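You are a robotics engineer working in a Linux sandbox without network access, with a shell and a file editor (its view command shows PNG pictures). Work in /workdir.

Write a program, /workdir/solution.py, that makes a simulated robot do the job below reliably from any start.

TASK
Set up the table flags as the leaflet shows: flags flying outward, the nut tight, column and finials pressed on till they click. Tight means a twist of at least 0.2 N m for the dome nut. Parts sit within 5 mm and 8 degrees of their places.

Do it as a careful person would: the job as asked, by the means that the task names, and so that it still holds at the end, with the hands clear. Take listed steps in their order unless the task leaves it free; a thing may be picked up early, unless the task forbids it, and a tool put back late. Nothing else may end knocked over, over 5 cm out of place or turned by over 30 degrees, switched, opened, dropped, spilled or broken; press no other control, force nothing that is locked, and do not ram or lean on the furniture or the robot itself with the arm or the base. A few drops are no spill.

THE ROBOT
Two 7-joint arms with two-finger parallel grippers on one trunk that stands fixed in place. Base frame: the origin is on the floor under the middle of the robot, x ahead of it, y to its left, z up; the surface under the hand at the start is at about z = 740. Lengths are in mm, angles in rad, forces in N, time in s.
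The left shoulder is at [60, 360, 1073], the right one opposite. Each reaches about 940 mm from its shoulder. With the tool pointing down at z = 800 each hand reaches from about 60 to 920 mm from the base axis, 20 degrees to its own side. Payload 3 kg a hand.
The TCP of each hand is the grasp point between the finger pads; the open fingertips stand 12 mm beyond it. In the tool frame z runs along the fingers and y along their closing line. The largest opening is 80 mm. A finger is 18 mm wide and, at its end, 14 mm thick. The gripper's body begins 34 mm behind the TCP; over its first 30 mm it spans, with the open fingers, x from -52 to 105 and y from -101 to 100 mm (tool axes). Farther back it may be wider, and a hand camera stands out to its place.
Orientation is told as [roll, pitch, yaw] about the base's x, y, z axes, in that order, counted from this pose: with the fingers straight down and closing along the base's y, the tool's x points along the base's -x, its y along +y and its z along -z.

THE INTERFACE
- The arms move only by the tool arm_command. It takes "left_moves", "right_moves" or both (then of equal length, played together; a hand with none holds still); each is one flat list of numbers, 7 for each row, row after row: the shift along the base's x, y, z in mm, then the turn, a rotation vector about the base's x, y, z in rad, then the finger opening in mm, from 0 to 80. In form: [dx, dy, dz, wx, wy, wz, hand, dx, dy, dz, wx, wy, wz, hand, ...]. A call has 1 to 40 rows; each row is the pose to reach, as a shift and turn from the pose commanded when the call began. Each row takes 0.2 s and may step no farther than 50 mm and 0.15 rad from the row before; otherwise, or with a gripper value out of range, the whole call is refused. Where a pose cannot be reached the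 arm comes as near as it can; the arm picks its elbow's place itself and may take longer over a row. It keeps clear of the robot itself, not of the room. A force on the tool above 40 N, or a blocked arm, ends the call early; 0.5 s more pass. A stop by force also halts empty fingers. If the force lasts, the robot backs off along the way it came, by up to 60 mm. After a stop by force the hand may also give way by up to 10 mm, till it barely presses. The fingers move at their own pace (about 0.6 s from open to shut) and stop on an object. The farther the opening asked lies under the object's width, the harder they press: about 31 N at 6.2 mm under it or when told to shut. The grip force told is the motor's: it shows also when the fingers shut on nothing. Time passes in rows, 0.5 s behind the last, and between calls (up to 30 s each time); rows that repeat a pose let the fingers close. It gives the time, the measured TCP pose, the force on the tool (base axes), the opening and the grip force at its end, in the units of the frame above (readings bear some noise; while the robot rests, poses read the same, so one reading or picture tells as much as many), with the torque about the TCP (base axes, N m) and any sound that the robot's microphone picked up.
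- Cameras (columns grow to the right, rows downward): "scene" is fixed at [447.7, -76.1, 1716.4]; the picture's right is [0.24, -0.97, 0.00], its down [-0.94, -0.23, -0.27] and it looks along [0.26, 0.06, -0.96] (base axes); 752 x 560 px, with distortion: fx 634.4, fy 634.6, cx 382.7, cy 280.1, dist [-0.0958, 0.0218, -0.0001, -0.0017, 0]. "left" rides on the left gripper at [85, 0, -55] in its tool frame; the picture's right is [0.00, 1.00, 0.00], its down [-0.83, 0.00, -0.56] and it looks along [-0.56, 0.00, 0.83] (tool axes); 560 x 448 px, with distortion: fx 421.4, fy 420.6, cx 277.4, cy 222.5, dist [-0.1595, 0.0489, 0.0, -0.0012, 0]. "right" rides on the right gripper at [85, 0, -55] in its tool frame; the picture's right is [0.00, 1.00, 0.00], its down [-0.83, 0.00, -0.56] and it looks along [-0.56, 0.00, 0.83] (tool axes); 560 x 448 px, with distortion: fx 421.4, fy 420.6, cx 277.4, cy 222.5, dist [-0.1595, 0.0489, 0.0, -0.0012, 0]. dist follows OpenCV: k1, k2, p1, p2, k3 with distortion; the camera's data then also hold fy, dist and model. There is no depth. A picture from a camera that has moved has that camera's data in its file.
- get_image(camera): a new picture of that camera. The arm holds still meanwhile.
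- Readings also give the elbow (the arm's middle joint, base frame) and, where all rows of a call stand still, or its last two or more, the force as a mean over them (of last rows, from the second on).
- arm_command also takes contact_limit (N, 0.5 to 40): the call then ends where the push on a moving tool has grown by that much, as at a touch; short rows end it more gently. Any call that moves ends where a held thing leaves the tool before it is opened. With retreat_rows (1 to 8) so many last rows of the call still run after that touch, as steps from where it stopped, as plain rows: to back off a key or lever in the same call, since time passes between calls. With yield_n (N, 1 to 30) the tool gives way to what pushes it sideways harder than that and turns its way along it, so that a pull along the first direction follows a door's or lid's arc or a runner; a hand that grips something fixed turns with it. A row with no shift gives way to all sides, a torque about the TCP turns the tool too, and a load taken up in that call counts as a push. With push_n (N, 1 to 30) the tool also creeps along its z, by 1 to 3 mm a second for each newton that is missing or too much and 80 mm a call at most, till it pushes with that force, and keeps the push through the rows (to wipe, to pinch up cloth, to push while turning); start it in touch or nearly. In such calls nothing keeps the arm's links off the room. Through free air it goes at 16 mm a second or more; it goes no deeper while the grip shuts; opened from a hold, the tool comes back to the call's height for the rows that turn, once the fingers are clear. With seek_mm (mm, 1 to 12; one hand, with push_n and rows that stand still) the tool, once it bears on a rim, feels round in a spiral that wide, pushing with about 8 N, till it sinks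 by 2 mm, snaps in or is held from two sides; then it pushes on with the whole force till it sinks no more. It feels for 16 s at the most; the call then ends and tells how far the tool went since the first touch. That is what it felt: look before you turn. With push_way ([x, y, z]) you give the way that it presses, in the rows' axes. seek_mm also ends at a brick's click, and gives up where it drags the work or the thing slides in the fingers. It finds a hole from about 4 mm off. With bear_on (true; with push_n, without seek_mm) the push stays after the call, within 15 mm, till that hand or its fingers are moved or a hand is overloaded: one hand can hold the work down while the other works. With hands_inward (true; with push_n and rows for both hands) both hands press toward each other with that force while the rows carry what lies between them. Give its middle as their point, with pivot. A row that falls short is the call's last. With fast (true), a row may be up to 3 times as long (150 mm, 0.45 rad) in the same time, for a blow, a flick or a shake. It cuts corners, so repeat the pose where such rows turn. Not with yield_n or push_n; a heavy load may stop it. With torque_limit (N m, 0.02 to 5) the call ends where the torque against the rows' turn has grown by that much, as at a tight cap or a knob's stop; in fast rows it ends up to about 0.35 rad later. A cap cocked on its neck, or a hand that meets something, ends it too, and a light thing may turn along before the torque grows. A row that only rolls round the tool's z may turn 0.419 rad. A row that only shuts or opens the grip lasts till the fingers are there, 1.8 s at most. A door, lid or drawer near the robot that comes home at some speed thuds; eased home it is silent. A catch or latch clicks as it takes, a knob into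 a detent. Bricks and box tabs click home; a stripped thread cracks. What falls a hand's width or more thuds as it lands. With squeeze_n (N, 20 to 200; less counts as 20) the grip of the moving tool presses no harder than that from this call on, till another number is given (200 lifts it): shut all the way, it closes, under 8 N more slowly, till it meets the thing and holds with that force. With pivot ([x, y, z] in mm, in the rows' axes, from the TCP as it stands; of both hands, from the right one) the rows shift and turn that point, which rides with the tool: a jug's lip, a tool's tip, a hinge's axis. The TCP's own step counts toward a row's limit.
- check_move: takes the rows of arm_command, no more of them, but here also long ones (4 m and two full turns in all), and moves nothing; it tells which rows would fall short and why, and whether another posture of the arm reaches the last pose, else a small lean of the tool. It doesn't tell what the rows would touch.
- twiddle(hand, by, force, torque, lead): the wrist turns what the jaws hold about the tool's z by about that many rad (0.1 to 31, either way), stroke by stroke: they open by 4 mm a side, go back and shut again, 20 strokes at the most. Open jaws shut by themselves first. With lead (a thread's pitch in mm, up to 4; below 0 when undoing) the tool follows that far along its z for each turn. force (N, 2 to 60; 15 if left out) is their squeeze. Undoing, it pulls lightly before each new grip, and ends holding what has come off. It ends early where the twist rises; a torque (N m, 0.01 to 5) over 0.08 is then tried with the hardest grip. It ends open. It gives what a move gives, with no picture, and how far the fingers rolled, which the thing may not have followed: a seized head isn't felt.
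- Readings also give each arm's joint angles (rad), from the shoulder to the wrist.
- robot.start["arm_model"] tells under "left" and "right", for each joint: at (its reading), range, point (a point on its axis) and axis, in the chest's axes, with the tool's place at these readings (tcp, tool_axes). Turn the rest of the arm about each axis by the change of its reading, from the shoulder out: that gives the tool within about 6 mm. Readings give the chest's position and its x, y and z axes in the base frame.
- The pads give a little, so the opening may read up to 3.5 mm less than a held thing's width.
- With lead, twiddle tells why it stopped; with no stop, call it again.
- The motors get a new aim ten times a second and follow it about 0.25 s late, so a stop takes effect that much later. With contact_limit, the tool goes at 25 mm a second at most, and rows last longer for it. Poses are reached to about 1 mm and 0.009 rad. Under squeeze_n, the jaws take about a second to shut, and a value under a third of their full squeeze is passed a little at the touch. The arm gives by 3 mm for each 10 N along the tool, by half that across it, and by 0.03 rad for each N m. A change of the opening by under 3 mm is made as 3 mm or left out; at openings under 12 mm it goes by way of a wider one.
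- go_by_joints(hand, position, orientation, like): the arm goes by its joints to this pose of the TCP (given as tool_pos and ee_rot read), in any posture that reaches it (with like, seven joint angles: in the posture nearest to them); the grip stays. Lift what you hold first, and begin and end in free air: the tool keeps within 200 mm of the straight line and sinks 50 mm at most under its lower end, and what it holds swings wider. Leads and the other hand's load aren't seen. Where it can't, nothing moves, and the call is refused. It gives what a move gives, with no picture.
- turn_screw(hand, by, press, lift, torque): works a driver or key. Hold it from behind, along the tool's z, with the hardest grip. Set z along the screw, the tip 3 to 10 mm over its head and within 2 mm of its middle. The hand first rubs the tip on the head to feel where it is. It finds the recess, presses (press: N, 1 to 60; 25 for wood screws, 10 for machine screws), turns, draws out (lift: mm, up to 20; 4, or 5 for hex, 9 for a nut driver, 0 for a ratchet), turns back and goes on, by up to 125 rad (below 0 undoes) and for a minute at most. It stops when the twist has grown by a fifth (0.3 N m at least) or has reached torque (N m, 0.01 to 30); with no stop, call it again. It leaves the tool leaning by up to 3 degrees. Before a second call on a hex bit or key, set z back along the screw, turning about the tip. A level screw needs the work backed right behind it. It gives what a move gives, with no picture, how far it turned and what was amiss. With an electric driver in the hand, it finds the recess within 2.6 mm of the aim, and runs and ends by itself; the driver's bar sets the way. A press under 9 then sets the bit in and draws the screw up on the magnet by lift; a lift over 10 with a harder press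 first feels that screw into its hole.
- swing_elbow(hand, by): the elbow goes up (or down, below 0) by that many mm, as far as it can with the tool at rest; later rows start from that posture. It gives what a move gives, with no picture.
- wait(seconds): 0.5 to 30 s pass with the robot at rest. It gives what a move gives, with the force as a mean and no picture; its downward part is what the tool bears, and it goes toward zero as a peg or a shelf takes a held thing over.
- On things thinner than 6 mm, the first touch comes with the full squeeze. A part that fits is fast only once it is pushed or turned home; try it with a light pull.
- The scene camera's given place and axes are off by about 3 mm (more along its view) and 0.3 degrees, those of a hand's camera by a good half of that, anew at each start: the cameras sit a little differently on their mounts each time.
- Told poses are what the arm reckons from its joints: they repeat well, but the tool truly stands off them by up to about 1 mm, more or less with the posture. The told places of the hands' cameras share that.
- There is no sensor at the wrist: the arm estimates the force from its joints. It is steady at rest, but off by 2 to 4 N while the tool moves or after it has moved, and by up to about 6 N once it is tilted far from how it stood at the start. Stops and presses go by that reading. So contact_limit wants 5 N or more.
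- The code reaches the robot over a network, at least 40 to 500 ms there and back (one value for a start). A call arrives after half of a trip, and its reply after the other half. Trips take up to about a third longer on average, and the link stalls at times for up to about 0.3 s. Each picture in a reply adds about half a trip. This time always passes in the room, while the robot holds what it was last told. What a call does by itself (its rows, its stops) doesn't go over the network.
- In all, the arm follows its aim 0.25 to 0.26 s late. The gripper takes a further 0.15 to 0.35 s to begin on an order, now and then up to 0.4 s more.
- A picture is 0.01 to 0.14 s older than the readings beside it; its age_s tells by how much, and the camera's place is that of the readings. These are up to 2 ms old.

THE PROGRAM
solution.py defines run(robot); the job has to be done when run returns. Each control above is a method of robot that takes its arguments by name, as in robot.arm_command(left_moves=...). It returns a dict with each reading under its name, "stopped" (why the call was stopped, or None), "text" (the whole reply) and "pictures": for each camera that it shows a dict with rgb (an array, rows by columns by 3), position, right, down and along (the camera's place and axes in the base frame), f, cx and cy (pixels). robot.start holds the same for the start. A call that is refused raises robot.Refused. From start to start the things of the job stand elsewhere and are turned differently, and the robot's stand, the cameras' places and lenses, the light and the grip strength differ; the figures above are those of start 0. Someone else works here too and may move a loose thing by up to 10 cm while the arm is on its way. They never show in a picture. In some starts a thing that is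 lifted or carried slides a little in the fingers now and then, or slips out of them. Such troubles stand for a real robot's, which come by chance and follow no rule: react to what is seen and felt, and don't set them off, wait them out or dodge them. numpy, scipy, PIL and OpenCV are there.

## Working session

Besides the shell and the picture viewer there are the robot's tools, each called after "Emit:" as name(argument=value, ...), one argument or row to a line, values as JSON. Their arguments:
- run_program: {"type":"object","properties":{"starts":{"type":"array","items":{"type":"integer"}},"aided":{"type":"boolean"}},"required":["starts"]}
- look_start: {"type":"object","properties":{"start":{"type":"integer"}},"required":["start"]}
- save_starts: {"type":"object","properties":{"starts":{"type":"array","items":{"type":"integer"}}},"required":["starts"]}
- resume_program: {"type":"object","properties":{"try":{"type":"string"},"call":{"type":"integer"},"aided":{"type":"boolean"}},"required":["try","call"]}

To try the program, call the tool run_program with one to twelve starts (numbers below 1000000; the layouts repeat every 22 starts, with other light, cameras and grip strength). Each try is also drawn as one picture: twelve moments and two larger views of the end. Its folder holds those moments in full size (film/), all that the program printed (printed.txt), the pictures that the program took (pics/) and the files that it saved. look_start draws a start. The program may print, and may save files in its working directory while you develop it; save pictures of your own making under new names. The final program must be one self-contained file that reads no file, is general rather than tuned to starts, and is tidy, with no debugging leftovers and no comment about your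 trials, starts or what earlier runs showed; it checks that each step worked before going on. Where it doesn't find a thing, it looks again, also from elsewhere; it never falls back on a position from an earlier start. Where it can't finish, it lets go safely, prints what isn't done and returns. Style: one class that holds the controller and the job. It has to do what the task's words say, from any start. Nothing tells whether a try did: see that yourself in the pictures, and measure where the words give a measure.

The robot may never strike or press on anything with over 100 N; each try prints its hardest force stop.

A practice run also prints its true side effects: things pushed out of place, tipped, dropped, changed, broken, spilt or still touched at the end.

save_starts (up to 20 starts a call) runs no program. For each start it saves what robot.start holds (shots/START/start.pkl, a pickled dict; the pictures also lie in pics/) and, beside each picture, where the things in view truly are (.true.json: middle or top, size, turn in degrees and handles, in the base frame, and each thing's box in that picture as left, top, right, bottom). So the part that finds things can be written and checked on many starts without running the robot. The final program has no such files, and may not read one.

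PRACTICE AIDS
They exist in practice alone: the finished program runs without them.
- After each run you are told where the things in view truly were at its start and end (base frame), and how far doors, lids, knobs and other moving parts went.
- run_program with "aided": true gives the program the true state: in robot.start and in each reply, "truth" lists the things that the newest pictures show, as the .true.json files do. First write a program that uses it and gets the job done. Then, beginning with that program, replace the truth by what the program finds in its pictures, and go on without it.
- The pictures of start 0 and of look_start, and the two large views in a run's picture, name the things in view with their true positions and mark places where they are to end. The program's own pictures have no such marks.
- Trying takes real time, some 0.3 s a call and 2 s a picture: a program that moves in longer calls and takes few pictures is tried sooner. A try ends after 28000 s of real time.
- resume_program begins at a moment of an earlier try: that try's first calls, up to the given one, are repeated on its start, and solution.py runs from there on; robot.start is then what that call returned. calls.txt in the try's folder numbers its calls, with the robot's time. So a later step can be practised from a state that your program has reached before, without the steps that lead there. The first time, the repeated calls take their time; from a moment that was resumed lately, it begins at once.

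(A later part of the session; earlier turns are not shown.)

```bash
cd /workdir && ls && cat build.sh && wc -l src/*.py && cat src/a_head.py src/b_shapes.py
```

```text
__pycache__
ba.py
build.sh
dev_base.py
dev_collect.py
devlib.py
devrun.py
dry.py
lay.py
leaf.py
leaflets.pkl
lg.sh
mont.py
off.py
ov.py
pics
prof.py
runs
shots
solution.py
src
start0
sub.py
sv.py
t1.py
t10.py
t11.py
t2.py
t3.py
t4.py
t5.py
t6.py
t7.py
t8.py
t9.py
tab.py
v
vk.py
x1.py
xlib.py
#!/bin/bash
cd /workdir
if [ "$1" = final ]; then (cat src/*.py; printf '\n\ndef run(robot):\n    FlagStandJob(robot).run()\n') > solution.py
else cat src/*.py devlib.py devrun.py > solution.py; fi
python3 -m py_compile solution.py && wc -l solution.py
  157 src/a_head.py
  123 src/b_shapes.py
  252 src/c_vision.py
  230 src/d_room.py
   71 src/e_move.py
  114 src/f_look.py
  336 src/g_job.py
 1283 total
"""Sets up the table flag stand as its leaflet shows.

Lengths are in mm, angles in degrees unless a name says otherwise, and poses are 4x4 matrices
in the robot's base frame. Things are found by fitting their shapes to the edges in pictures.
"""
from contextlib import contextmanager
from functools import partial
from heapq import heappop, heappush
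from itertools import product
from types import SimpleNamespace as Record

import cv2
import numpy as np
from numpy.linalg import inv, norm
from scipy.spatial.distance import cdist
from scipy.spatial.transform import Rotation

TABLE = 740.0
HANDS = ("left", "right")
SIDE = {"left": 1, "right": -1}
UP = np.array([0.0, 0.0, 1.0])
SAME = np.eye(4)


def shift(x=0.0, y=0.0, z=0.0):
    pose = np.eye(4)
    pose[:3, 3] = x, y, z
    return pose


def turn(x=0.0, y=0.0, z=0.0):
    """The turn by a rotation vector."""
    return motion([0, 0, 0, x, y, z])


def motion(six):
    """Poses from rows of a shift and a rotation vector."""
    six = np.asarray(six, float)
    pose = np.tile(SAME, six.shape[:-1] + (1, 1))
    pose[..., :3, :3] = Rotation.from_rotvec(six[..., 3:], degrees=True).as_matrix()
    pose[..., :3, 3] = six[..., :3]
    return pose


def rotation_vector(pose):
    return Rotation.from_matrix(pose[..., :3, :3]).as_rotvec(degrees=True)


def carry(pose, points):
    """The points as moved by a pose, or by each of a stack of poses."""
    if pose.ndim == 3:
        return points @ pose[:, :3, :3].transpose(0, 2, 1) + pose[:, None, :3, 3]
    return np.asarray(points, float) @ pose[:3, :3].T + pose[:3, 3]


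def first(items):
    return items[0]


def heading(vector):
    return np.degrees(np.arctan2(vector[1], vector[0]))


def wrap(angle):
    return (angle + 180) % 360 - 180


def unit(vectors):
    return vectors / np.maximum(norm(vectors, axis=-1, keepdims=True), 1e-9)


def spread(points, count):
    """So many of the points, far apart."""
    chosen, gaps = [], norm(points - points.mean(0), axis=1)
    for _ in range(int(count)):
        chosen.append(points[gaps.argmax()])
        gaps = np.minimum(gaps, norm(points - chosen[-1], axis=1))
    return np.array(chosen)


def grid(**spans):
    """All small motions with the named coordinates within (reach, step)."""
    axes = []
    for name in ("x", "y", "z", "rx", "ry", "rz"):
        reach, step = spans.get(name, (0, 1))
        axes.append(np.arange(-round(reach / step), round(reach / step) + 1) * float(step))
    return np.stack(np.meshgrid(*axes, indexing="ij"), -1).reshape(-1, 6)


# The hand: the tool pointing down, the camera's mount, and the straight edges of an open pad.
DOWN = turn(y=180)
MOUNT = shift(85, 0, -55) @ turn(y=-34.216) @ turn(z=90)
PAD_EDGES = np.array([[[9, 42, 9.39], [9, 48, 9.55]], [[9, 49.28, 8.5], [9, 49.36, -4]],
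                      [[7, 48.34, -5.5], [-7, 48.33, -5.5]], [[-9, 47.5, -5.32], [-9, 42, -5.16]]])

# Boxes round the left hand (the right one is its mirror image) and balls round its wrist, in the tool's frame.
HAND_BOXES = np.array([[[-22, -104, -60], [22, 104, -34]], [[-32, -104, -100], [32, 104, -60]],
                       [[-52, -16, -66], [-20, 16, -34]], [[66, -18, -88], [112, 18, -40]],
                       [[20, -18, -100], [90, 18, -60]], [[-35, 0, -150], [35, 92, -100]],
                       [[-20, -85, -126], [20, 0, -100]]], float)
WRIST_BALLS = np.array([[0, 0, z] for z in (-120, -150, -180, -210, -250)], float)
SHOULDER = {h: np.array([60.0, 360 * SIDE[h], 1073]) for h in HANDS}
UPPER_ARM, FOREARM, WRIST_BACK, WRIST_ASIDE = 326.6, 392.8, 207, 88
PARK = {h: shift(380, 360 * SIDE[h], 1090) @ DOWN for h in HANDS}
SURVEY = ((510, 300, 10, 0), (510, 70, 10, 0), (790, 70, -27, 180), (790, 270, -27, 180))  # x, y, lean, yaw

# Pictures: the mix of channels in which edges are sought, the slope of a faint edge, and how a loose thing may move.
TONES = np.array([[0.33, 0.34, 0.33], [0.9, 0, -0.9], [0.5, -1, 0.5]], np.float32).T
FAINT = 0.3
ON_TABLE = (20, 20, 0.001, 0.001, 0.001, 20)

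# The kit: where parts sit on the base, whose front is its -y side, and on the holders.
STEPS = ("column", "yoke", "nut", "left pole", "right pole", "left flag", "right flag", "left finial", "right finial",
         "sign")
BASE_SEATS = {"column": shift(0, 12, 18), "yoke": shift(0, 12, 63), "nut": shift(0, 12, 75), "sign": shift(0, -33, 18)}
POLE_SEAT = shift(44.8, 0, 5.6) @ turn(y=12)  # on the yoke
COLLAR_TOP, POLE_SHOULDER = 100.0, 178.0
HOLDER_SOCKET = {h: shift(45 * SIDE[h], 48, 12) for h in HANDS}
HOLDER_PIN = {h: shift(50 * SIDE[h], -5, 12) @ turn(z=90 + 90 * SIDE[h]) for h in HANDS}
HOLDER_SLOT = shift(0, -52, 12)
PERIOD = {"column": 90, "yoke": 180, "sign": 180, "nut": 1, "finial": 1, "pole": 1}

# How each kind of part is held and put in: its width between the pads, where it is gripped, the opening on the way
# to it, how far above its seat it can first touch, and under which height it has gone in.
HANDLING = {"base": Record(width=10, spot=(0, 12, 26), opening=26),
            "column": Record(width=20, spot=(0, 0, 31.5), opening=36, mouth=14, home=7),
            "yoke": Record(width=20, spot=(0, 0, 8), opening=36, mouth=21, home=3),
            "nut": Record(width=25.5, spot=(0, 0, 8), opening=41, mouth=9, home=7.5),
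            "pole": Record(width=6, spot=(0, 0, 160), opening=22, mouth=34, home=6),
            "flag": Record(width=12, spot=(0, 0, 60), opening=28, mouth=90, home=6),
            "finial": Record(width=13, spot=(0, 0, 9.5), opening=29, mouth=12, home=6),
            "sign": Record(width=6, spot=(0, 0, 35.5), opening=22, mouth=11, home=6)}
TIP_SPOTS = {"column": [(shift(z=40), [0]), (shift(z=62), range(0, 90, 15))], "nut": [(shift(z=9), [0])],
             "yoke": [(POLE_SEAT @ shift(z=27), range(0, 360, 20))], "finial": [(shift(z=19), [0])]}
TRIALS = ((0, 0), (1.3, 0), (-1.3, 0), (0, 1.3), (0, -1.3), (0, 0), (2.6, 0), (-2.6, 0), (1.4, 1.4), (-1.4, -1.4))
THREAD, TWIST = 2190, 0.3  # the nut's turn from the top of its thread down, and the N m that it is tightened with
LOW = TABLE + 64  # the tool stays under this height with the base


class Mishap(Exception):
    """A step went wrong, and the table has to be looked at again."""


class FlagStandJob:
    """The controller of the two arms and the job that they do."""

    def __init__(self, robot):
        self.robot = robot
        self.opening = {h: 80.0 for h in HANDS}
        self.offset = {h: np.zeros(3) for h in HANDS}  # from told tool places to those of the cameras
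        self.mount = {h: MOUNT for h in HANDS}
        self.held = {h: None for h in HANDS}
        self.tool, self.table_colour = {}, {}
        self.things = self.make_things()
        self.site = None  # where the base is to stand
        self.reading, self.heard, self.idle = None, "", 0.0
        self.note(robot.start)
    # ------------------------------------------------------------------ shapes

    @staticmethod
    def solid(rings, pose=SAME, colour=None):
        """A convex solid through a stack of rings of points, with its faces and edges."""
        rings = carry(pose, rings)
        levels, n = rings.shape[:2]
        corners = rings.reshape(-1, 3)
        sides = list(product(range(levels - 1), range(n)))
        quads = [(k * n + i, k * n + (i + 1) % n, (k + 1) * n + (i + 1) % n, (k + 1) * n + i) for k, i in sides]
        quads += [tuple(k * n + j * n // 4 + n // 8 for j in range(4)) for k in (0, levels - 1)]
        quads = corners[np.array(quads)]
        normals = unit(np.cross(quads[:, 2] - quads[:, 0], quads[:, 3] - quads[:, 1]))
        normals *= np.sign(((quads[:, 0] - corners.mean(0)) * normals).sum(1))[:, None]
        edges = [(k * n + i, (k + 1) * n + i, k * n + i, k * n + (i - 1) % n) for k, i in sides]
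        edges += [(k * n + i, k * n + (i + 1) % n, (k - 1) * n + i if k else len(sides),
                   k * n + i if k < levels - 1 else len(sides) + 1) for k, i in product(range(levels), range(n))]
        edges = np.array(edges)
        return Record(corners=corners, quads=quads, normals=normals, levels=(normals * quads[:, 0]).sum(1),
                      edges=edges, sharp=(normals[edges[:, 2]] * normals[edges[:, 3]]).sum(1) < 0.8,
                      middle=corners.mean(0), radius=norm(corners - corners.mean(0), axis=1).max(), colour=colour)

    def block(self, levels, pose=SAME, colour=None):
        """A stack of rectangles, each given as (z, half length, half width)."""
        return self.solid([[(a, b, z), (-a, b, z), (-a, -b, z), (a, -b, z)] for z, a, b in levels], pose, colour)

    def lathe(self, levels, pose=SAME, colour=None):
        """A stack of circles, each given as (z, radius)."""
        a = np.radians(np.arange(0, 360, 15))
        return self.solid([np.c_[r * np.cos(a), r * np.sin(a), np.full(len(a), z)] for z, r in levels], pose, colour)

    def plate(self, levels, x, y, colour):
        """A stack of rectangles with round corners about (x, y) and its mirror images, each given as (z, radius)."""
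        a = np.radians(np.concatenate([np.linspace(0, 90, 6) + 90 * k for k in range(4)]))
        centres = np.repeat([(x, y, 0), (-x, y, 0), (-x, -y, 0), (x, -y, 0)], 6, 0)
        return self.solid([centres + np.c_[r * np.cos(a), r * np.sin(a), np.full(len(a), z)] for z, r in levels],
                          colour=colour)

    @staticmethod
    def skin(solid, gap):
        """Points spread over a solid's surface."""
        points = [solid.corners]
        for a, b, c, d in solid.quads:
            u = np.linspace(0, 1, int(norm(b - a) / gap) + 2)[:, None, None]
            v = np.linspace(0, 1, int(norm(d - a) / gap) + 2)[None, :, None]
            points.append(((a + u * (b - a)) * (1 - v) + (d + u * (c - d)) * v).reshape(-1, 3))
        points = np.concatenate(points)
        return points[np.unique(np.round(points / (0.6 * gap)), axis=0, return_index=True)[1]]

    def make_things(self):
        block, lathe = self.block, self.lathe
        socket = [turn(z=a) @ shift(44, 0, 1.7) @ turn(y=12) for a in (0, 180)]
        shapes = {
            "base": [self.plate([(0, 8), (16.6, 8), (17.6, 7.6), (18, 6.6)], 77, 42, "grey"),
                     block([(0, 5, 5), (12.4, 5, 5), (14, 3.7, 3.7)], BASE_SEATS["column"]),
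                     block([(0, 44.4, 6.4), (10.5, 44.2, 7.3)], BASE_SEATS["sign"], "gold")],
            "column": [block([(0, 9.8, 9.8), (44.6, 9.8, 9.8)]),
                       block([(44.6, 5, 5), (53.9, 5, 5), (55.8, 3.5, 3.5)], colour="silver"),
                       lathe([(55.8, 2.9), (64.5, 2.9), (66, 2)], colour="silver")],
            "yoke": [block([(0, 37.7, 10), (11.5, 37.7, 10)], colour="gold"), block([(11, 5.2, 5.2), (11.55, 5.2, 5.2)])]
                    + [lathe([(0, 8.4), (37.6, 8.4)], pose, "gold") for pose in socket],
            "nut": [lathe([(0, 13.1), (11.7, 13.1)]), lathe([(11.7, 13.1), (18, 8.5), (19.6, 1)], colour="silver")],
            "sign": [block([(0, 40, 3), (36, 40, 3)], colour="pale")],
            "leaflet": [block([(0, 210, 96.5), (265, 210, 1)])]}
        for hand, colour in zip(HANDS, ("blue", "red")):
            shapes[hand + " finial"] = [lathe([(0, 6.9), (12.4, 6.9), (14.5, 4.5)], colour="gold"),
                                        lathe([(14.5, 4.5), (19.3, 6.7), (31.3, 0.8)], colour="gold")]
            shapes[hand + " pole"] = [lathe([(0, 3), (POLE_SHOULDER, 3)]), lathe([(POLE_SHOULDER, 2), (189.6, 2)]),
                                      lathe([(88, 6.5), (COLLAR_TOP, 6.5)], colour="gold")]
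            shapes[hand + " flag"] = [lathe([(0, 6), (75, 6)], colour=colour),
                                      block([(0, 55, 1.5), (75, 55, 1.5)], shift(61), colour)]
            shapes[hand + " holder"] = [block([(0, 75, 70), (12, 75, 70)], colour="beech"),
                                        lathe([(0, 9), (24, 9)], HOLDER_SOCKET[hand]),
                                        lathe([(0, 2.5), (35, 2.5)], HOLDER_PIN[hand])]
        shapes["left holder"] += [block([(0, 30, 2.5), (10, 30, 2.5)], HOLDER_SLOT @ shift(y=y)) for y in (-6, 6)]
        things = {}
        for name, solids in shapes.items():
            skins = [self.skin(s, np.clip(s.radius / 12, 3, 14)) for s in solids]
            points = np.concatenate([self.skin(s, np.clip(s.radius / 9, 6, 18)) for s in solids])
            middle = (points.min(0) + points.max(0)) / 2
            boxes = np.array([(s.corners.min(0), s.corners.max(0)) for s in solids])
            marks = [(s.colour, s.middle + (0.85 if s.radius > 50 else 0.6) * (spread(skin, 4 + s.radius // 8) - s.middle))
                     for s, skin in zip(solids, skins) if s.colour]
            kind = name.split()[-1]
            things[name] = Record(name=name, kind=kind, solids=solids, boxes=boxes, points=points, marks=marks,
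                                  middle=middle, radius=norm(points - middle, axis=1).max(), period=PERIOD.get(kind, 360),
                                  enough=0.13 if kind in ("column", "nut") else 0.25,
                                  pose=None, score=0, on=None, grip=None, taken=None, fitted=False)
        things["leaflet"].marks = [("pale", grid(x=(200, 40))[:, :3] + [0, -92, 12])]
        return things

    @staticmethod
    def hidden(solids, points, eye):
        """Which of the points the solids hide from the eye."""
        result = np.zeros(len(points), bool)
        rays = unit(points - eye)
        for solid in solids:
            near = ~result & (norm(np.cross(rays, solid.middle - eye), axis=1) < solid.radius)
            if near.any():
                a = points[near] @ solid.normals.T - solid.levels + 0.04
                b = eye @ solid.normals.T - solid.levels + 0.04
                t = a / np.where(a == b, 1e-9, a - b)
                result[near] = ~((a > 0) & (b > 0)).any(1) & (np.where(a > 0, t, 0).max(1) < np.where(b > 0, t, 1).min(1))
        return result

    def outline(self, solids, eye, gap):
        """Points on the edges that show from the eye, with their directions and weights."""
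        starts, spans = [], []
        for solid in solids:
            front = solid.normals @ eye > solid.levels
            one, other = front[solid.edges[:, 2]], front[solid.edges[:, 3]]
            edges = solid.edges[(one != other) | (solid.sharp & one)]
            starts.append(solid.corners[edges[:, 0]])
            spans.append(solid.corners[edges[:, 1]] - starts[-1])
        starts, spans = np.concatenate(starts), np.concatenate(spans)
        seen = norm(np.cross(spans, unit(starts - eye)), axis=1) / gap
        counts = np.maximum(1, np.round(seen)).astype(int)
        edge = np.repeat(np.arange(len(counts)), counts)
        along = (np.arange(len(edge)) - (np.cumsum(counts) - counts)[edge] + 0.5) / counts[edge]
        points = starts[edge] + spans[edge] * along[:, None]
        keep = ~self.hidden(solids, points, eye)
        return points[keep], unit(spans)[edge][keep], (seen / counts)[edge][keep]
```

```bash
cd /workdir && cat src/c_vision.py
```

```text
    # ---------------------------------------------------------------- pictures

    def photograph(self, hand):
        """A view from the hand's camera, with the pose of the tool that it was taken from."""
        picture = self.robot.get_image(camera=hand)["pictures"][hand]
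        told = shift(*picture["position"])
        told[:3, :3] = Rotation.from_matrix(np.c_[picture["right"], picture["down"], picture["along"]]).as_matrix()
        tool = told @ inv(MOUNT)
        self.offset[hand] = tool[:3, 3] - self.reading[hand + "_tool_pos"]
        self.set_tool(hand, tool)
        view = Record(hand=hand, tool=tool, pose=tool @ self.mount[hand], rgb=picture["rgb"].astype(np.float32),
                      focal=np.array([picture["f"], picture.get("fy", picture["f"])]),
                      centre=np.array([picture["cx"], picture["cy"]]), dist=picture.get("dist", np.zeros(5)),
                      width=self.reading[hand + "_width"])
        if hand in self.table_colour:
            self.develop(view)
        return view

    @staticmethod
    def project(view, points, camera=None):
        camera = view.pose if camera is None else camera
        local = (points - camera[:3, 3]) @ camera[:3, :3]
        x, y = (np.clip(local[..., i] / np.maximum(local[..., 2], 1), -3, 3) for i in (0, 1))
        k1, k2, p1, p2, k3 = view.dist
        r = x * x + y * y
        gain = 1 + r * (k1 + r * (k2 + r * k3)) + 2 * (p1 * y + p2 * x)
        return np.stack([x * gain + p2 * r, y * gain + p1 * r], -1) * view.focal + view.centre

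    @staticmethod
    def lookup(image, pixels):
        """The image's values at the nearest pixels."""
        height, width = image.shape[:2]
        pixels = (pixels + 0.5).astype(int)
        return image[pixels[..., 1].clip(0, height - 1), pixels[..., 0].clip(0, width - 1)]

    @staticmethod
    def profiles(image, pixels, normals, reach):
        """The image's slope across edges, every half pixel."""
        steps = np.arange(-reach - 1, reach + 1.1, 0.5)
        values = 0
        for aside in (-1.5, 0, 1.5):
            at = (pixels + aside * normals[:, ::-1] * [-1, 1])[:, None] + normals[:, None] * steps[:, None]
            values = values + cv2.remap(image, at.astype(np.float32), None, cv2.INTER_CUBIC,
                                        borderMode=cv2.BORDER_REPLICATE) / 3
        return steps[1:-1], values[:, 2:] - values[:, :-2]

    def calibrate(self, hand, views):
        """Finds how the camera sits from the open pads in its pictures, and its colour cast from the table."""
        spans = np.repeat(PAD_EDGES[:, 1] - PAD_EDGES[:, 0], 12, 0)
        points = np.repeat(PAD_EDGES[:, 0], 12, 0) + spans * np.tile(np.linspace(0, 1, 12), 4)[:, None]
        points, spans = np.r_[points, points * [1, -1, 1]], np.r_[spans, spans * [-1, 1, -1]]
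        grey = cv2.GaussianBlur(np.mean([np.sqrt(v.rgb.mean(2) + 10) for v in views], 0), (0, 0), 0.8)
        lens = views[0]
        ways = self.project(lens, points + 0.01 * spans, MOUNT) - self.project(lens, points, MOUNT)
        normals = unit(ways[:, ::-1] * [1, -1])
        shifts = grid(x=(6, 0.5), y=(6, 0.5), z=(6, 0.5))[:, :3]
        pixels = self.project(lens, points - shifts[:, None], MOUNT)
        contrast = self.lookup(grey, pixels + 2 * normals) - self.lookup(grey, pixels - 2 * normals)
        mount = shift(*shifts[np.tanh(contrast / 2).mean(1).argmax()]) @ MOUNT
        free = np.eye(6)[[0, 1, 2, 5]]
        for _ in range(5):
            pixels = self.project(lens, points, mount)
            steps, slopes = self.profiles(grey, pixels, normals, 3)
            peaks = np.maximum(slopes - 0.6 * slopes.max(1, keepdims=True), 0) + 1e-9
            misses = (peaks * steps).sum(1) / peaks.sum(1)
            weights = slopes.max(1).clip(0, 0.6) / np.sqrt(0.3 + np.abs(misses))
            effect = np.stack([((self.project(lens, points, mount @ m) - pixels) * normals).sum(1) * 10
                               for m in motion(0.1 * free)], 1)
            mount = mount @ motion(np.linalg.lstsq(effect * weights[:, None], misses * weights, rcond=None)[0] @ free)
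        self.mount[hand] = mount
        samples = []
        for view in views:
            view.pose = view.tool @ mount
            pixels = self.project(view, grid(x=(170, 8), y=(340, 8))[:, :3] + [690, 20, TABLE])
            samples.append(self.lookup(view.rgb, pixels)[self.lookup(self.open_area(view), pixels) > 0])
        self.table_colour[hand] = np.median(np.concatenate(samples), 0)
        for view in views:
            self.develop(view)

    @staticmethod
    def table_places(step):
        return grid(x=(340, step), y=(460, step))[:, :3] + [810, 15, TABLE]

    def open_area(self, view):
        """The mask of the picture without its rim and the fingers."""
        mask = np.zeros(view.rgb.shape[:2], np.uint8)
        mask[1:-1, 1:-1] = 1
        for low, high in self.finger_boxes(view.width):
            pixels = self.project(view, carry(view.tool, list(product(*zip(low, high)))))
            cv2.fillConvexPoly(mask, cv2.convexHull(np.round(pixels).astype(np.int32)), 0)
        return cv2.erode(mask, np.ones((5, 5), np.uint8))

    def develop(self, view):
        """Adds to a view its maps of colours and of edge directions."""
        rgb = view.rgb * (100 / self.table_colour[view.hand]).astype(np.float32)
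        view.open = self.open_area(view)
        red, green, blue = cv2.split(np.log(cv2.GaussianBlur(rgb, (0, 0), 1.2) + 4))
        warm, yellow, light = red - green, green - blue, green - np.log(104)
        tint = warm + yellow
        grey = (tint > -0.55) & (tint < -0.19)
        masks = {"grey": grey, "silver": grey & (light > -0.15), "blue": tint < -0.55,
                 "red": warm > 0.42, "gold": (yellow > 0.33) & (warm < 0.35), "pale": (tint > -0.4) & (tint < -0.07),
                 "beech": (tint > 0.1) & (warm < 0.3) & (yellow < 0.33)}
        view.colours = {name: mask * view.open for name, mask in masks.items()}
        view.tones = cv2.GaussianBlur(np.sqrt(rgb + 10), (0, 0), 0.8) @ TONES
        dx, dy = (cv2.Sobel(view.tones, -1, *order, scale=0.125) for order in ((1, 0), (0, 1)))
        xx, xy, yy = (dx * dx).sum(2), (dx * dy).sum(2), (dy * dy).sum(2)
        view.edges = cv2.GaussianBlur(np.dstack([xx - yy, 2 * xy]) / (xx + yy + FAINT ** 2)[..., None], (0, 0), 0.8)
        view.edges = (view.edges[..., 0] + 1j * view.edges[..., 1]) * view.open

    # ----------------------------------------------------------- finding things

    def in_sight(self, view, points, things):
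        """Which points of these things no other known thing hides."""
        result = np.ones(len(points), bool)
        eye = view.pose[:3, 3]
        rays = unit(points - eye)
        for other in self.known(but=things):
            near = norm(np.cross(rays, carry(other.pose, other.middle) - eye), axis=1) < other.radius
            if near.any():
                back = inv(other.pose)
                result[near] &= ~self.hidden(other.solids, carry(back, points[near]), carry(back, eye))
        return result

    def edges_seen(self, thing, pose, view, gap):
        """The thing's visible edge points, about gap pixels apart, their pixels, normals there and weights."""
        eye = carry(inv(pose), view.pose[:3, 3])
        points, ways, weights = self.outline(thing.solids, eye, gap * norm(eye - thing.middle) / view.focal[0])
        ahead, points = carry(pose, points + 0.1 * ways), carry(pose, points)
        keep = self.in_sight(view, points, [thing])
        pixels = self.project(view, points[keep])
        normals = unit((self.project(view, ahead[keep]) - pixels)[:, ::-1] * [1, -1])
        return points[keep], pixels, normals, weights[keep]

    def facing(self, thing, pose, views):
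        """The views that have the thing in their picture."""
        points = carry(pose, thing.points[::7])
        return [view for view in views if self.lookup(view.open, self.project(view, points)).any()]

    def edge_scores(self, thing, pose, views, moves=SAME[None]):
        """How well the pictures show the thing's edges after each of the small moves, from 0 to 1."""
        total, count = np.zeros(len(moves)), 3
        for view in self.facing(thing, pose, views):
            points, _, normals, weights = self.edges_seen(thing, pose, view, np.clip(thing.radius / 12, 3, 12))
            pixels = self.project(view, carry(moves, points))
            total += (self.lookup(view.edges, pixels) @ (weights * (normals @ [1, -1j]) ** 2)).real
            count = count + self.lookup(view.open, pixels) @ weights
        return total / count

    def colour_shares(self, marks, pose, views, shifts=np.zeros((1, 3))):
        """Which share of the marks has its colour in the pictures after each of the shifts."""
        total, count = np.zeros(len(shifts)), 0.25 * sum(len(points) for _, points in marks)
        for (colour, points), view in product(marks, views):
            pixels = self.project(view, carry(pose, points) + shifts[:, None])
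            total += self.lookup(view.colours[colour], pixels).sum(1)
            count = count + self.lookup(view.open, pixels).sum(1)
        return total / count

    def judge(self, thing, pose, views):
        """How well edges and colours together show the thing at this pose, from 0 to 1."""
        hits, count = 1, 2
        for (colour, points), view in product(thing.marks, views):
            points = carry(pose, points)
            pixels = self.project(view, points[self.in_sight(view, points, [thing])])
            hits += self.lookup(view.colours[colour], pixels).sum()
            count += self.lookup(view.open, pixels).sum()
        return self.edge_scores(thing, pose, views)[0] * min(1, 0.3 + 1.4 * hits / count)

    def match(self, view, pixels, normals, width):
        """How far the picture's edges are from the pixels, within about that width, and how far to trust it."""
        steps, slopes = self.profiles(view.tones, pixels, normals, int(2.5 * width + 1))
        slopes = norm(slopes, axis=2)
        before, at, after = slopes[:, :-2], slopes[:, 1:-1], slopes[:, 2:]
        peak = (at >= before) & (at > after)
        misses = steps[1:-1] + 0.25 * peak * (before - after) / np.minimum(before - 2 * at + after, -1e-6)
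        trust = peak * at ** 2 / (at ** 2 + FAINT ** 2) * np.exp(-0.5 * (misses / width) ** 2)
        return (trust * misses).sum(1) / (trust.sum(1) + 1e-9), trust.max(1)

    def fit(self, things, views, frame, freedom, widths=(3, 2, 1.5, 1, 1, 1)):
        """The move that lays the things, given with their poses, on the edges in the pictures.

        The freedom tells how far they may be off along and about the axes of the frame.
        """
        six = np.zeros(6)
        pairs = [(thing, pose, view) for thing, pose in things for view in self.facing(thing, pose, views)]
        for width in widths:
            move = frame @ motion(six) @ inv(frame)
            nudges = frame @ motion(six + 0.02 * np.eye(6)) @ inv(frame) @ inv(move)
            stiffness = np.diag(1 / np.square(freedom))
            pull = -stiffness @ six
            for thing, pose, view in pairs:
                seen = self.edges_seen(thing, move @ pose, view, 3)
                points, pixels, normals, weights = (a[self.lookup(view.open, seen[1]) > 0] for a in seen)
                if not len(points):
                    continue
                misses, trust = self.match(view, pixels, normals, width)
                weights = weights * trust
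                effect = ((self.project(view, carry(nudges, points)) - pixels) * normals).sum(2) / 0.02
                stiffness += effect * weights @ effect.T
                pull += effect @ (weights * misses)
            six += np.linalg.solve(stiffness, pull)
        return frame @ motion(six) @ inv(frame)

    def best_nearby(self, thing, pose, views, frame, sixes):
        """The best edge score and pose among small motions along and about the axes of the frame."""
        moves = frame @ motion(sixes) @ inv(frame)
        scores = self.edge_scores(thing, pose, views, moves) - 0.005 * norm(sixes, axis=1)
        return scores.max(), moves[scores.argmax()] @ pose

    def likely_poses(self, thing, views, rest, places, yaws):
        """Rows of score, x, y, z and yaw where the thing, resting so, has its colour and its surroundings don't."""
        colour, marks = thing.marks[0]
        extent = carry(rest, thing.points)
        low, high = extent.min(0) - [8, 8, 0], extent.max(0) + [8, 8, 0]
        level = max(carry(rest, marks)[:, 2].min() - 5, low[2]) if thing.radius < 50 else low[2]
        ring = [(*(low + (high - low) * [i / 3, j / 3, 0])[:2], level)
                for i, j in product(range(4), repeat=2) if i * j % 3 == 0]
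        places = places[self.colour_shares([(colour, [marks.mean(0)])], rest, views, places) > 0.4]
        for other in self.known(but=[thing]):
            places = places[self.gaps_to(other, places + (low[2] + 5) * UP) > 2]
        rows = []
        for yaw in yaws:
            scores = (self.colour_shares(thing.marks, turn(z=yaw) @ rest, views, places)
                      - 0.7 * self.colour_shares([(colour, ring)], turn(z=yaw), views, places))
            rows.append(np.c_[scores, places, np.full(len(places), yaw)])
        rows = np.concatenate(rows)
        return rows[rows[:, 0] > rows[:, 0].max(initial=0) - 0.25]

    def search(self, thing, views, rests=(SAME,), around=SAME, reach=np.inf, swing=180):
        """The best score and pose of a thing that rests on the table in one of the given ways."""
        step = np.clip(thing.radius / 12, 3, 8)
        places = self.table_places(step)
        places = places[(norm((places - around[:3, 3])[:, :2], axis=1) < reach) & (places[:, 0] < 950 + thing.radius)]
        found = []
        for rest in rests:
            rest = shift(*-carry(rest, thing.marks[0][1].mean(0))[:2]) @ rest
            notch = np.degrees(step / norm(carry(rest, thing.points)[:, :2], axis=1).max())
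            half = min(swing, thing.period / 2 if abs(rest[2, 2]) > 0.99 else 180)
            rows = self.likely_poses(thing, views, rest, places, heading(around[:, 0]) + np.arange(-half, half, notch))
            fine = min(0.4 * step, 1.8)
            near = grid(x=(1.6 * step, fine), y=(1.6 * step, fine), rz=(min(half, 1.2 * notch), notch * fine / step))
            for _ in range(12 if thing.radius > 50 else 60):
                if not len(rows):
                    break
                _, *place, yaw = rows[rows[:, 0].argmax()]
                found.append(self.best_nearby(thing, shift(*place) @ turn(z=yaw) @ rest, views, shift(*place), near))
                rows = rows[(norm(rows[:, 1:4] - place, axis=1) > 2.1 * step)
                            | (np.abs(wrap(rows[:, 4] - yaw)) > 1.5 * notch)]
        poses = [self.fit([(thing, pose)], views, shift(*pose[:3, 3]), ON_TABLE) @ pose
                 for _, pose in sorted(found, key=first, reverse=True)[:3]]
        return max(((self.judge(thing, pose, views), pose) for pose in poses), key=first, default=(0, None))
```

```bash
cd /workdir && cat src/d_room.py src/e_move.py
```

```text
    # ------------------------------------------------------------ room and reach

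    def known(self, but=()):
        return [t for t in self.things.values() if t.pose is not None and all(t is not other for other in but)]

    def obstacles(self, but=()):
        """Points on all known things, and on a fence before whatever stands to the left of the kit."""
        clouds = [carry(t.pose, t.points) for t in self.known(but)]
        edge = max([450] + [carry(t.pose, t.points)[:, 1].max() + 30 for t in self.known() if t.kind == "holder"])
        fence = np.r_[grid(x=(200, 20), z=(90, 15))[:, :3] + [820, edge, TABLE + 90],
                      grid(x=(200, 20), y=(80, 20))[:, :3] + [820, edge + 80, TABLE + 180]]
        return np.asfortranarray(np.concatenate([fence, *clouds]))

    @staticmethod
    def finger_boxes(width):
        half = width / 2
        boxes = np.array([[[-9.5, half, -7], [9.5, half + 14, 12]], [[-12, half, -34], [12, half + 27, -7]]])
        return np.r_[boxes, np.sort(boxes * [1, -1, 1], axis=1)]

    @staticmethod
    def box_gaps(points, boxes):
        """How far each point is from the nearest of the boxes; below 0 inside."""
        out = np.array([np.maximum(boxes[:, :1, i] - points[:, i], points[:, i] - boxes[:, 1:, i]) for i in range(3)])
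        return (np.sqrt(np.square(np.maximum(out, 0)).sum(0)) + np.minimum(out.max(0), 0)).min(0)

    def gaps_to(self, thing, points):
        return self.box_gaps(carry(inv(thing.pose), points), thing.boxes)

    def least_gap(self, boxes, pose, points, most=30):
        """How near the points come to the boxes at this pose, or most if they stay farther off."""
        local = pose[:3, :3].T @ (points.T - pose[:3, 3:])
        near = ((local > boxes[:, 0].min(0)[:, None] - most) & (local < boxes[:, 1].max(0)[:, None] + most)).all(0)
        return self.box_gaps(local[:, near].T, boxes).min(initial=most)

    @staticmethod
    def attitude(hand, tool):
        """The tool's lean from straight down as a rotation vector, its yaw as the wrist counts it, and its bearing."""
        axis = np.array([tool[1, 2], -tool[0, 2], 0])
        lean = unit(axis) * np.degrees(np.arctan2(norm(axis), -tool[2, 2]))
        bearing = heading(tool[:3, 3] - SHOULDER[hand])
        middle = bearing - 45 * SIDE[hand]
        return lean, middle + wrap(heading(-(turn(*-lean) @ tool)[:, 0]) - middle), bearing

    def way(self, hand, start, goal):
        """The way between two poses as a function of its shares, with its length and its angle."""
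        (lean, yaw, _), (end_lean, end_yaw, _) = self.attitude(hand, start), self.attitude(hand, goal)
        span = np.r_[goal[:3, 3] - start[:3, 3], end_lean - lean]

        def at(share):
            return motion(np.r_[start[:3, 3], lean] + share * span) @ turn(z=yaw + share * (end_yaw - yaw)) @ DOWN
        return at, norm(span[:3]), norm(span[3:]) + abs(end_yaw - yaw)

    @staticmethod
    def posture(hand, tool):
        """Where wrist and elbow are for a pose of the tool, with the elbow up, and how the wrist is bent."""
        flange = carry(tool, [0, 0, -WRIST_BACK]) - SHOULDER[hand]
        out = unit(flange * [1, 1, 0])
        across = np.array([-out[1], out[0], 0])
        tilt = np.arctan2(tool[:3, 2] @ out, -tool[2, 2])
        wrist = flange - WRIST_ASIDE * (np.cos(tilt) * out + np.sin(tilt) * UP)
        stretch = norm(wrist)
        cosine = (UPPER_ARM ** 2 + stretch ** 2 - FOREARM ** 2) / (2 * UPPER_ARM * stretch)
        rise = np.arcsin(wrist[2] / stretch) + np.arccos(np.clip(cosine, -1, 1))
        elbow = UPPER_ARM * (np.cos(rise) * out + np.sin(rise) * UP)
        bend = np.degrees(np.arctan2((wrist - elbow) @ out, (elbow - wrist)[2]) - tilt) - 12
        return Record(wrist=wrist + SHOULDER[hand], elbow=elbow + SHOULDER[hand], inward=-SIDE[hand] * across,
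                      stretch=stretch, bend=bend, sideways=abs(np.degrees(np.arcsin(tool[:3, 2] @ across))))

    def strain(self, hand, tool, slack=0):
        """How awkward a pose is for the arm; infinite if it is out of reach."""
        arm = self.posture(hand, tool)
        if not (230 < arm.stretch < 717.5 + slack / 2 and arm.bend > -15 - slack
                and arm.sideways < min(10 + max(arm.bend, 0) / 2, 40) + slack):
            return np.inf
        _, yaw, bearing = self.attitude(hand, tool)
        if abs(yaw - bearing + 45 * SIDE[hand]) > 148 + slack:
            return np.inf
        return max(0, (arm.stretch - 650) / 12, (arm.stretch - 690) / 2.5) + abs(yaw - bearing) / 90 + arm.sideways / 15

    def clearance(self, hand, tool, width, points, load=None):
        """How near the arm comes to the points or the table; the load is a held thing's boxes and grip."""
        body = np.sort(HAND_BOXES * [1, SIDE[hand], 1], axis=1)
        gaps = [self.least_gap(np.r_[body, self.finger_boxes(width)], tool, points),
                (body * tool[2, :3]).min(1).sum(1).min() + tool[2, 3] - TABLE]
        if load:
            gaps.append(self.least_gap(load[0], tool @ load[1], points))
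        arm = self.posture(hand, tool)
        forearm = arm.wrist + np.linspace(0, 0.5, 5)[:, None] * (arm.elbow - arm.wrist)
        balls = np.r_[carry(tool, WRIST_BALLS), forearm, forearm + 75 * arm.inward]
        radii = np.repeat([51, 62, 60], 5)
        near = ((points > balls.min(0) - 90) & (points < balls.max(0) + 90)).all(1)
        return min(*gaps, (cdist(points[near], balls) - radii).min(initial=30))

    def is_free(self, hand, start, goal, spare_at):
        """Whether the way between two poses is within reach and has room to spare."""
        at, length, angle = self.way(hand, start, goal)
        share = 1.0
        while share > 0:
            tool = at(share)
            spare = spare_at(tool) if self.strain(hand, tool, slack=10) < np.inf else -1
            if spare < 0:
                return False
            share -= (spare + 6) / (length + 2.2 * angle + 1)
        return True

    def detours(self, hand, trees, ceiling):
        """Poses to try on the way: first those above both ends, then ones near any pose reached so far."""
        ends = [tree[0][0] for tree in trees]
        for rise, end in product((0, 16, 60, 120, 200, 280, 360), ends):
            yield shift(z=min(rise, ceiling - end[2, 3])) @ end
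        random = np.random.default_rng(0)
        for _ in range(1500 if ceiling > LOW else 150):
            tree = min(trees, key=len)
            pose = tree[-1 - int(len(tree) * random.random() ** 2)][-1]
            size = random.choice([8, 25, 70])
            lean, yaw, _ = self.attitude(hand, pose)
            place = pose[:3, 3] + size * (random.normal(size=3) + 0.6 * (UP + unit(SHOULDER[hand] - pose[:3, 3])))
            if ceiling > LOW:
                lean = lean * (1 - size / 150) + size / 10 * random.normal(size=3) * [1, 1, 0]
            place[2] = np.clip(place[2], min(end[2, 3] for end in ends), ceiling)
            yield motion([*place, *lean]) @ turn(z=yaw + size / 3 * random.normal()) @ DOWN

    def route(self, hand, start, goal, width, points, load=None, ceiling=1200):
        """The poses of a free way to the goal, or None. Away from its ends it keeps above the small parts."""
        corners = np.array([[0, 0, 12.0]])
        if load:
            corners = carry(load[1], [corner for box in load[0] for corner in product(*box.T)])

        def measure(tool):
            return np.array([self.clearance(hand, tool, width, points, load), carry(tool, corners)[:, 2].min() - TABLE])

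        def spare_at(tool):
            wanted = [most] + [had - [1.5, 4] + [0.08 * norm((tool - end)[:3, 3]), 0.5 * norm((tool - end)[:2, 3])]
                               for end, had in ends]
            return (measure(tool) - np.min(wanted, 0)).min()

        def apart(pose, path):
            return norm((pose - path[-1]) * [90, 90, 90, 1])

        most, least = ((14, 75), 1) if ceiling > LOW else ((7, 4), 6)
        ends = [(end, measure(end)) for end in (start, goal)]
        if ends[1][1][0] < least:
            return None
        if norm((goal - start)[:2, 3]) < 80:
            most = most[0], min(had[1] for _, had in ends) - 4
        trees = [[start]], [[goal]]
        for pose in self.detours(hand, trees, ceiling):
            joined = []
            for tree in trees:
                path = min(tree, key=partial(apart, pose))
                if self.is_free(hand, path[-1], pose, spare_at):
                    tree.append(path + [pose])
                    joined.append(tree[-1])
            if len(joined) == 2:
                ahead, path = joined[0][1:] + joined[1][-2::-1], [start]
                while ahead:
                    skip = next(i for i in reversed(range(len(ahead)))
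                                if i == 0 or self.is_free(hand, path[-1], ahead[i], spare_at))
                    path.append(ahead[skip])
                    ahead = ahead[skip + 1:]
                return path[1:]
        return None

    # --------------------------------------------------------------- choosing grips

    @staticmethod
    def spins(thing):
        """The turns that leave the gripped part of a thing as it is."""
        if thing.kind == "base":
            return [SAME]
        return [turn(z=yaw) for yaw in np.arange(0, 360, 360 if thing.kind == "sign" else max(thing.period, 15))]

    def grasps(self, thing, rough=False):
        """The ways to hold a thing, each as a cost and the tool's pose in the thing's frame.

        Rough ones do for moving a thing about the table, but not for fitting it.
        """
        yaws = {"base": (0, 90, 180, 270), "flag": (0, 180), "sign": (0, 180)}.get(thing.kind, (0,))
        spots = [(0, shift(*HANDLING[thing.kind].spot) @ turn(z=yaw), 0) for yaw in yaws]
        if thing.kind == "yoke":
            spots += [(1, shift(x) @ spots[0][1], 0) for x in (-16, 8)]
        if rough:
            spots += [(4, spot @ turn(z=yaw), 7) for spot, yaws in TIP_SPOTS[thing.kind] for yaw in yaws]
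        floor = 18 if thing.kind == "base" else 0
        result = []
        for (cost, spot, corner), tilt in product(spots, range(-50, 51, 5 if rough else 10)):
            grasp = spot @ turn(y=tilt) @ shift(corner * np.sin(np.radians(tilt)), 0, 5.5) @ DOWN
            lowest = carry(grasp, [[9.5, 0, 12], [-9.5, 0, 12]])[:, 2].min()
            grasp = shift(z=max(0, floor + 1.5 - lowest)) @ grasp
            if self.least_gap(HAND_BOXES, grasp, thing.points) > 2:
                result.append((cost + abs(tilt) / 4, grasp))
        return sorted(result, key=first)

    def easiest(self, hand, thing, poses, grasp, points, lift, bound):
        """The cost and the pose that suit the arm best, if it holds the thing so there and lift mm above."""
        best = bound, None
        opening = HANDLING[thing.kind].opening
        for pose in poses:
            tool, raised = pose @ grasp, pose @ shift(z=lift) @ grasp
            strain, gap = 0, 16
            for at in (tool, raised, tool @ shift(z=-45), (tool + raised) / 2):
                strain = max(strain, self.strain(hand, at, slack=0 if at is tool else 4))
                if strain < best[0]:
                    gap = min(gap, self.clearance(hand, at, opening, points))
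                if gap < 3 or strain + (16 - gap) / 2 >= best[0]:
                    break
            else:
                best = strain + (16 - gap) / 2, pose
        return best

    def plan(self, thing, targets, hands=HANDS, lift=20, grasps=None, ignore=()):
        """The best hand and grip to take a thing from where it is to one of the targets, or None."""
        best = Record(cost=np.inf)
        here, there = self.obstacles([thing]), self.obstacles([thing, *ignore])
        sources = [thing.pose @ spin for spin in self.spins(thing)]
        targets = [target @ spin for target in targets for spin in self.spins(thing)]
        for (cost, grasp), hand in product(grasps or self.grasps(thing), hands):
            taking, source = self.easiest(hand, thing, sources, grasp, here, self.lift_out(thing), best.cost - cost)
            if source is None:
                continue
            putting, target = self.easiest(hand, thing, targets, grasp, there, lift, best.cost - cost - taking)
            if target is not None:
                best = Record(cost=cost + taking + putting, hand=hand, grasp=grasp, source=source, target=target)
        return best if best.cost < np.inf else None

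    @staticmethod
    def lift_out(thing):
        """How far a thing has to be raised to be free of what it stands in."""
        return {"pole": 36, "flag": 46, "sign": 22, "base": 9}.get(thing.kind, 12)

    # ------------------------------------------------------------------- moving

    def set_tool(self, hand, tool):
        self.tool[hand] = tool
        if self.held[hand]:
            self.held[hand].pose = tool @ self.held[hand].grip

    def note(self, reply):
        """Takes in the readings of a reply."""
        self.reading = reply
        self.heard += "".join(line for line in reply["text"].splitlines() if line.startswith("heard"))
        for hand in HANDS:
            tool = shift(*reply[hand + "_tool_pos"] + self.offset[hand])
            tool[:3, :3] = Rotation.from_euler("xyz", reply[hand + "_ee_rot"]).as_matrix()
            self.set_tool(hand, tool @ DOWN)

    def send(self, hand, poses, **options):
        """Moves the tool through the poses, a row each, and tells whether something stopped it."""
        start = self.tool[hand]
        rows = [[*(pose - start)[:3, 3], *np.radians(rotation_vector(pose @ inv(start))), self.opening[hand]]
                for pose in poses]
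        self.note(self.robot.arm_command(**{hand + "_moves": np.ravel(rows).tolist()}, **options))
        thing = self.held[hand]
        if thing and (self.reading[hand + "_width"] < 2.5 or "left the tool" in str(self.reading["stopped"])):
            self.held[hand] = thing.grip = None
            raise Mishap(f"the {thing.name} slipped out of the fingers")
        return bool(self.reading["stopped"])

    def glide(self, hand, goal, pace=1.0):
        """Moves straight to a pose, easing in and out."""
        at, length, angle = self.way(hand, self.tool[hand], goal)
        rows = max(length / 28, angle / 4.8, np.sqrt(length) / 2) / pace
        legs = int(rows // 38) + 1
        eased = 0.5 - 0.5 * np.cos(np.linspace(0, np.pi, int(rows / legs) + 3)[1:])
        for leg in range(legs):
            drift = self.tool[hand] @ inv(at(leg / legs))
            if self.send(hand, [drift @ at((leg + share) / legs) for share in eased]):
                raise Mishap(f"the {hand} arm was stopped on its way")
        if norm((self.tool[hand] - goal)[:3, 3]) > 12:
            raise Mishap(f"the {hand} arm fell short")

    def feel(self, hand, goal, limit=7, step=2.0):
        """Moves slowly to a pose nearby, and tells whether it touched something on the way."""
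        at, length, angle = self.way(hand, self.tool[hand], goal)
        rows = int(min(max(length / step, angle / 3), 39)) + 1
        return self.send(hand, [at((i + 1) / rows) for i in range(rows)], contact_limit=limit)

    def set_fingers(self, hand, opening):
        if opening != self.opening[hand]:
            self.opening[hand] = opening
            self.send(hand, [self.tool[hand]] * 2)

    def travel(self, hand, goal, ceiling=1200, opening=None):
        """Takes the hand to a pose round all known things, after parking the other hand."""
        other = HANDS[hand == "left"]
        if goal is not PARK[hand] and norm((self.tool[other] - PARK[other])[:3, 3]) > 20:
            self.travel(other, PARK[other])
        thing = self.held[hand]
        if opening is not None:
            self.set_fingers(hand, opening)
        path = self.route(hand, self.tool[hand], goal, self.reading[hand + "_width"], self.obstacles([thing]),
                          thing and (thing.boxes, thing.grip), ceiling)
        if path is None:
            raise Mishap(f"the {hand} arm has no free way")
        for pose in path:
            self.glide(hand, pose, 0.7 if thing else 1)

    def push(self, hand, axis):
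        """With what force the tool presses against the axis."""
        return np.dot(self.reading[hand + "_force"], axis)
```

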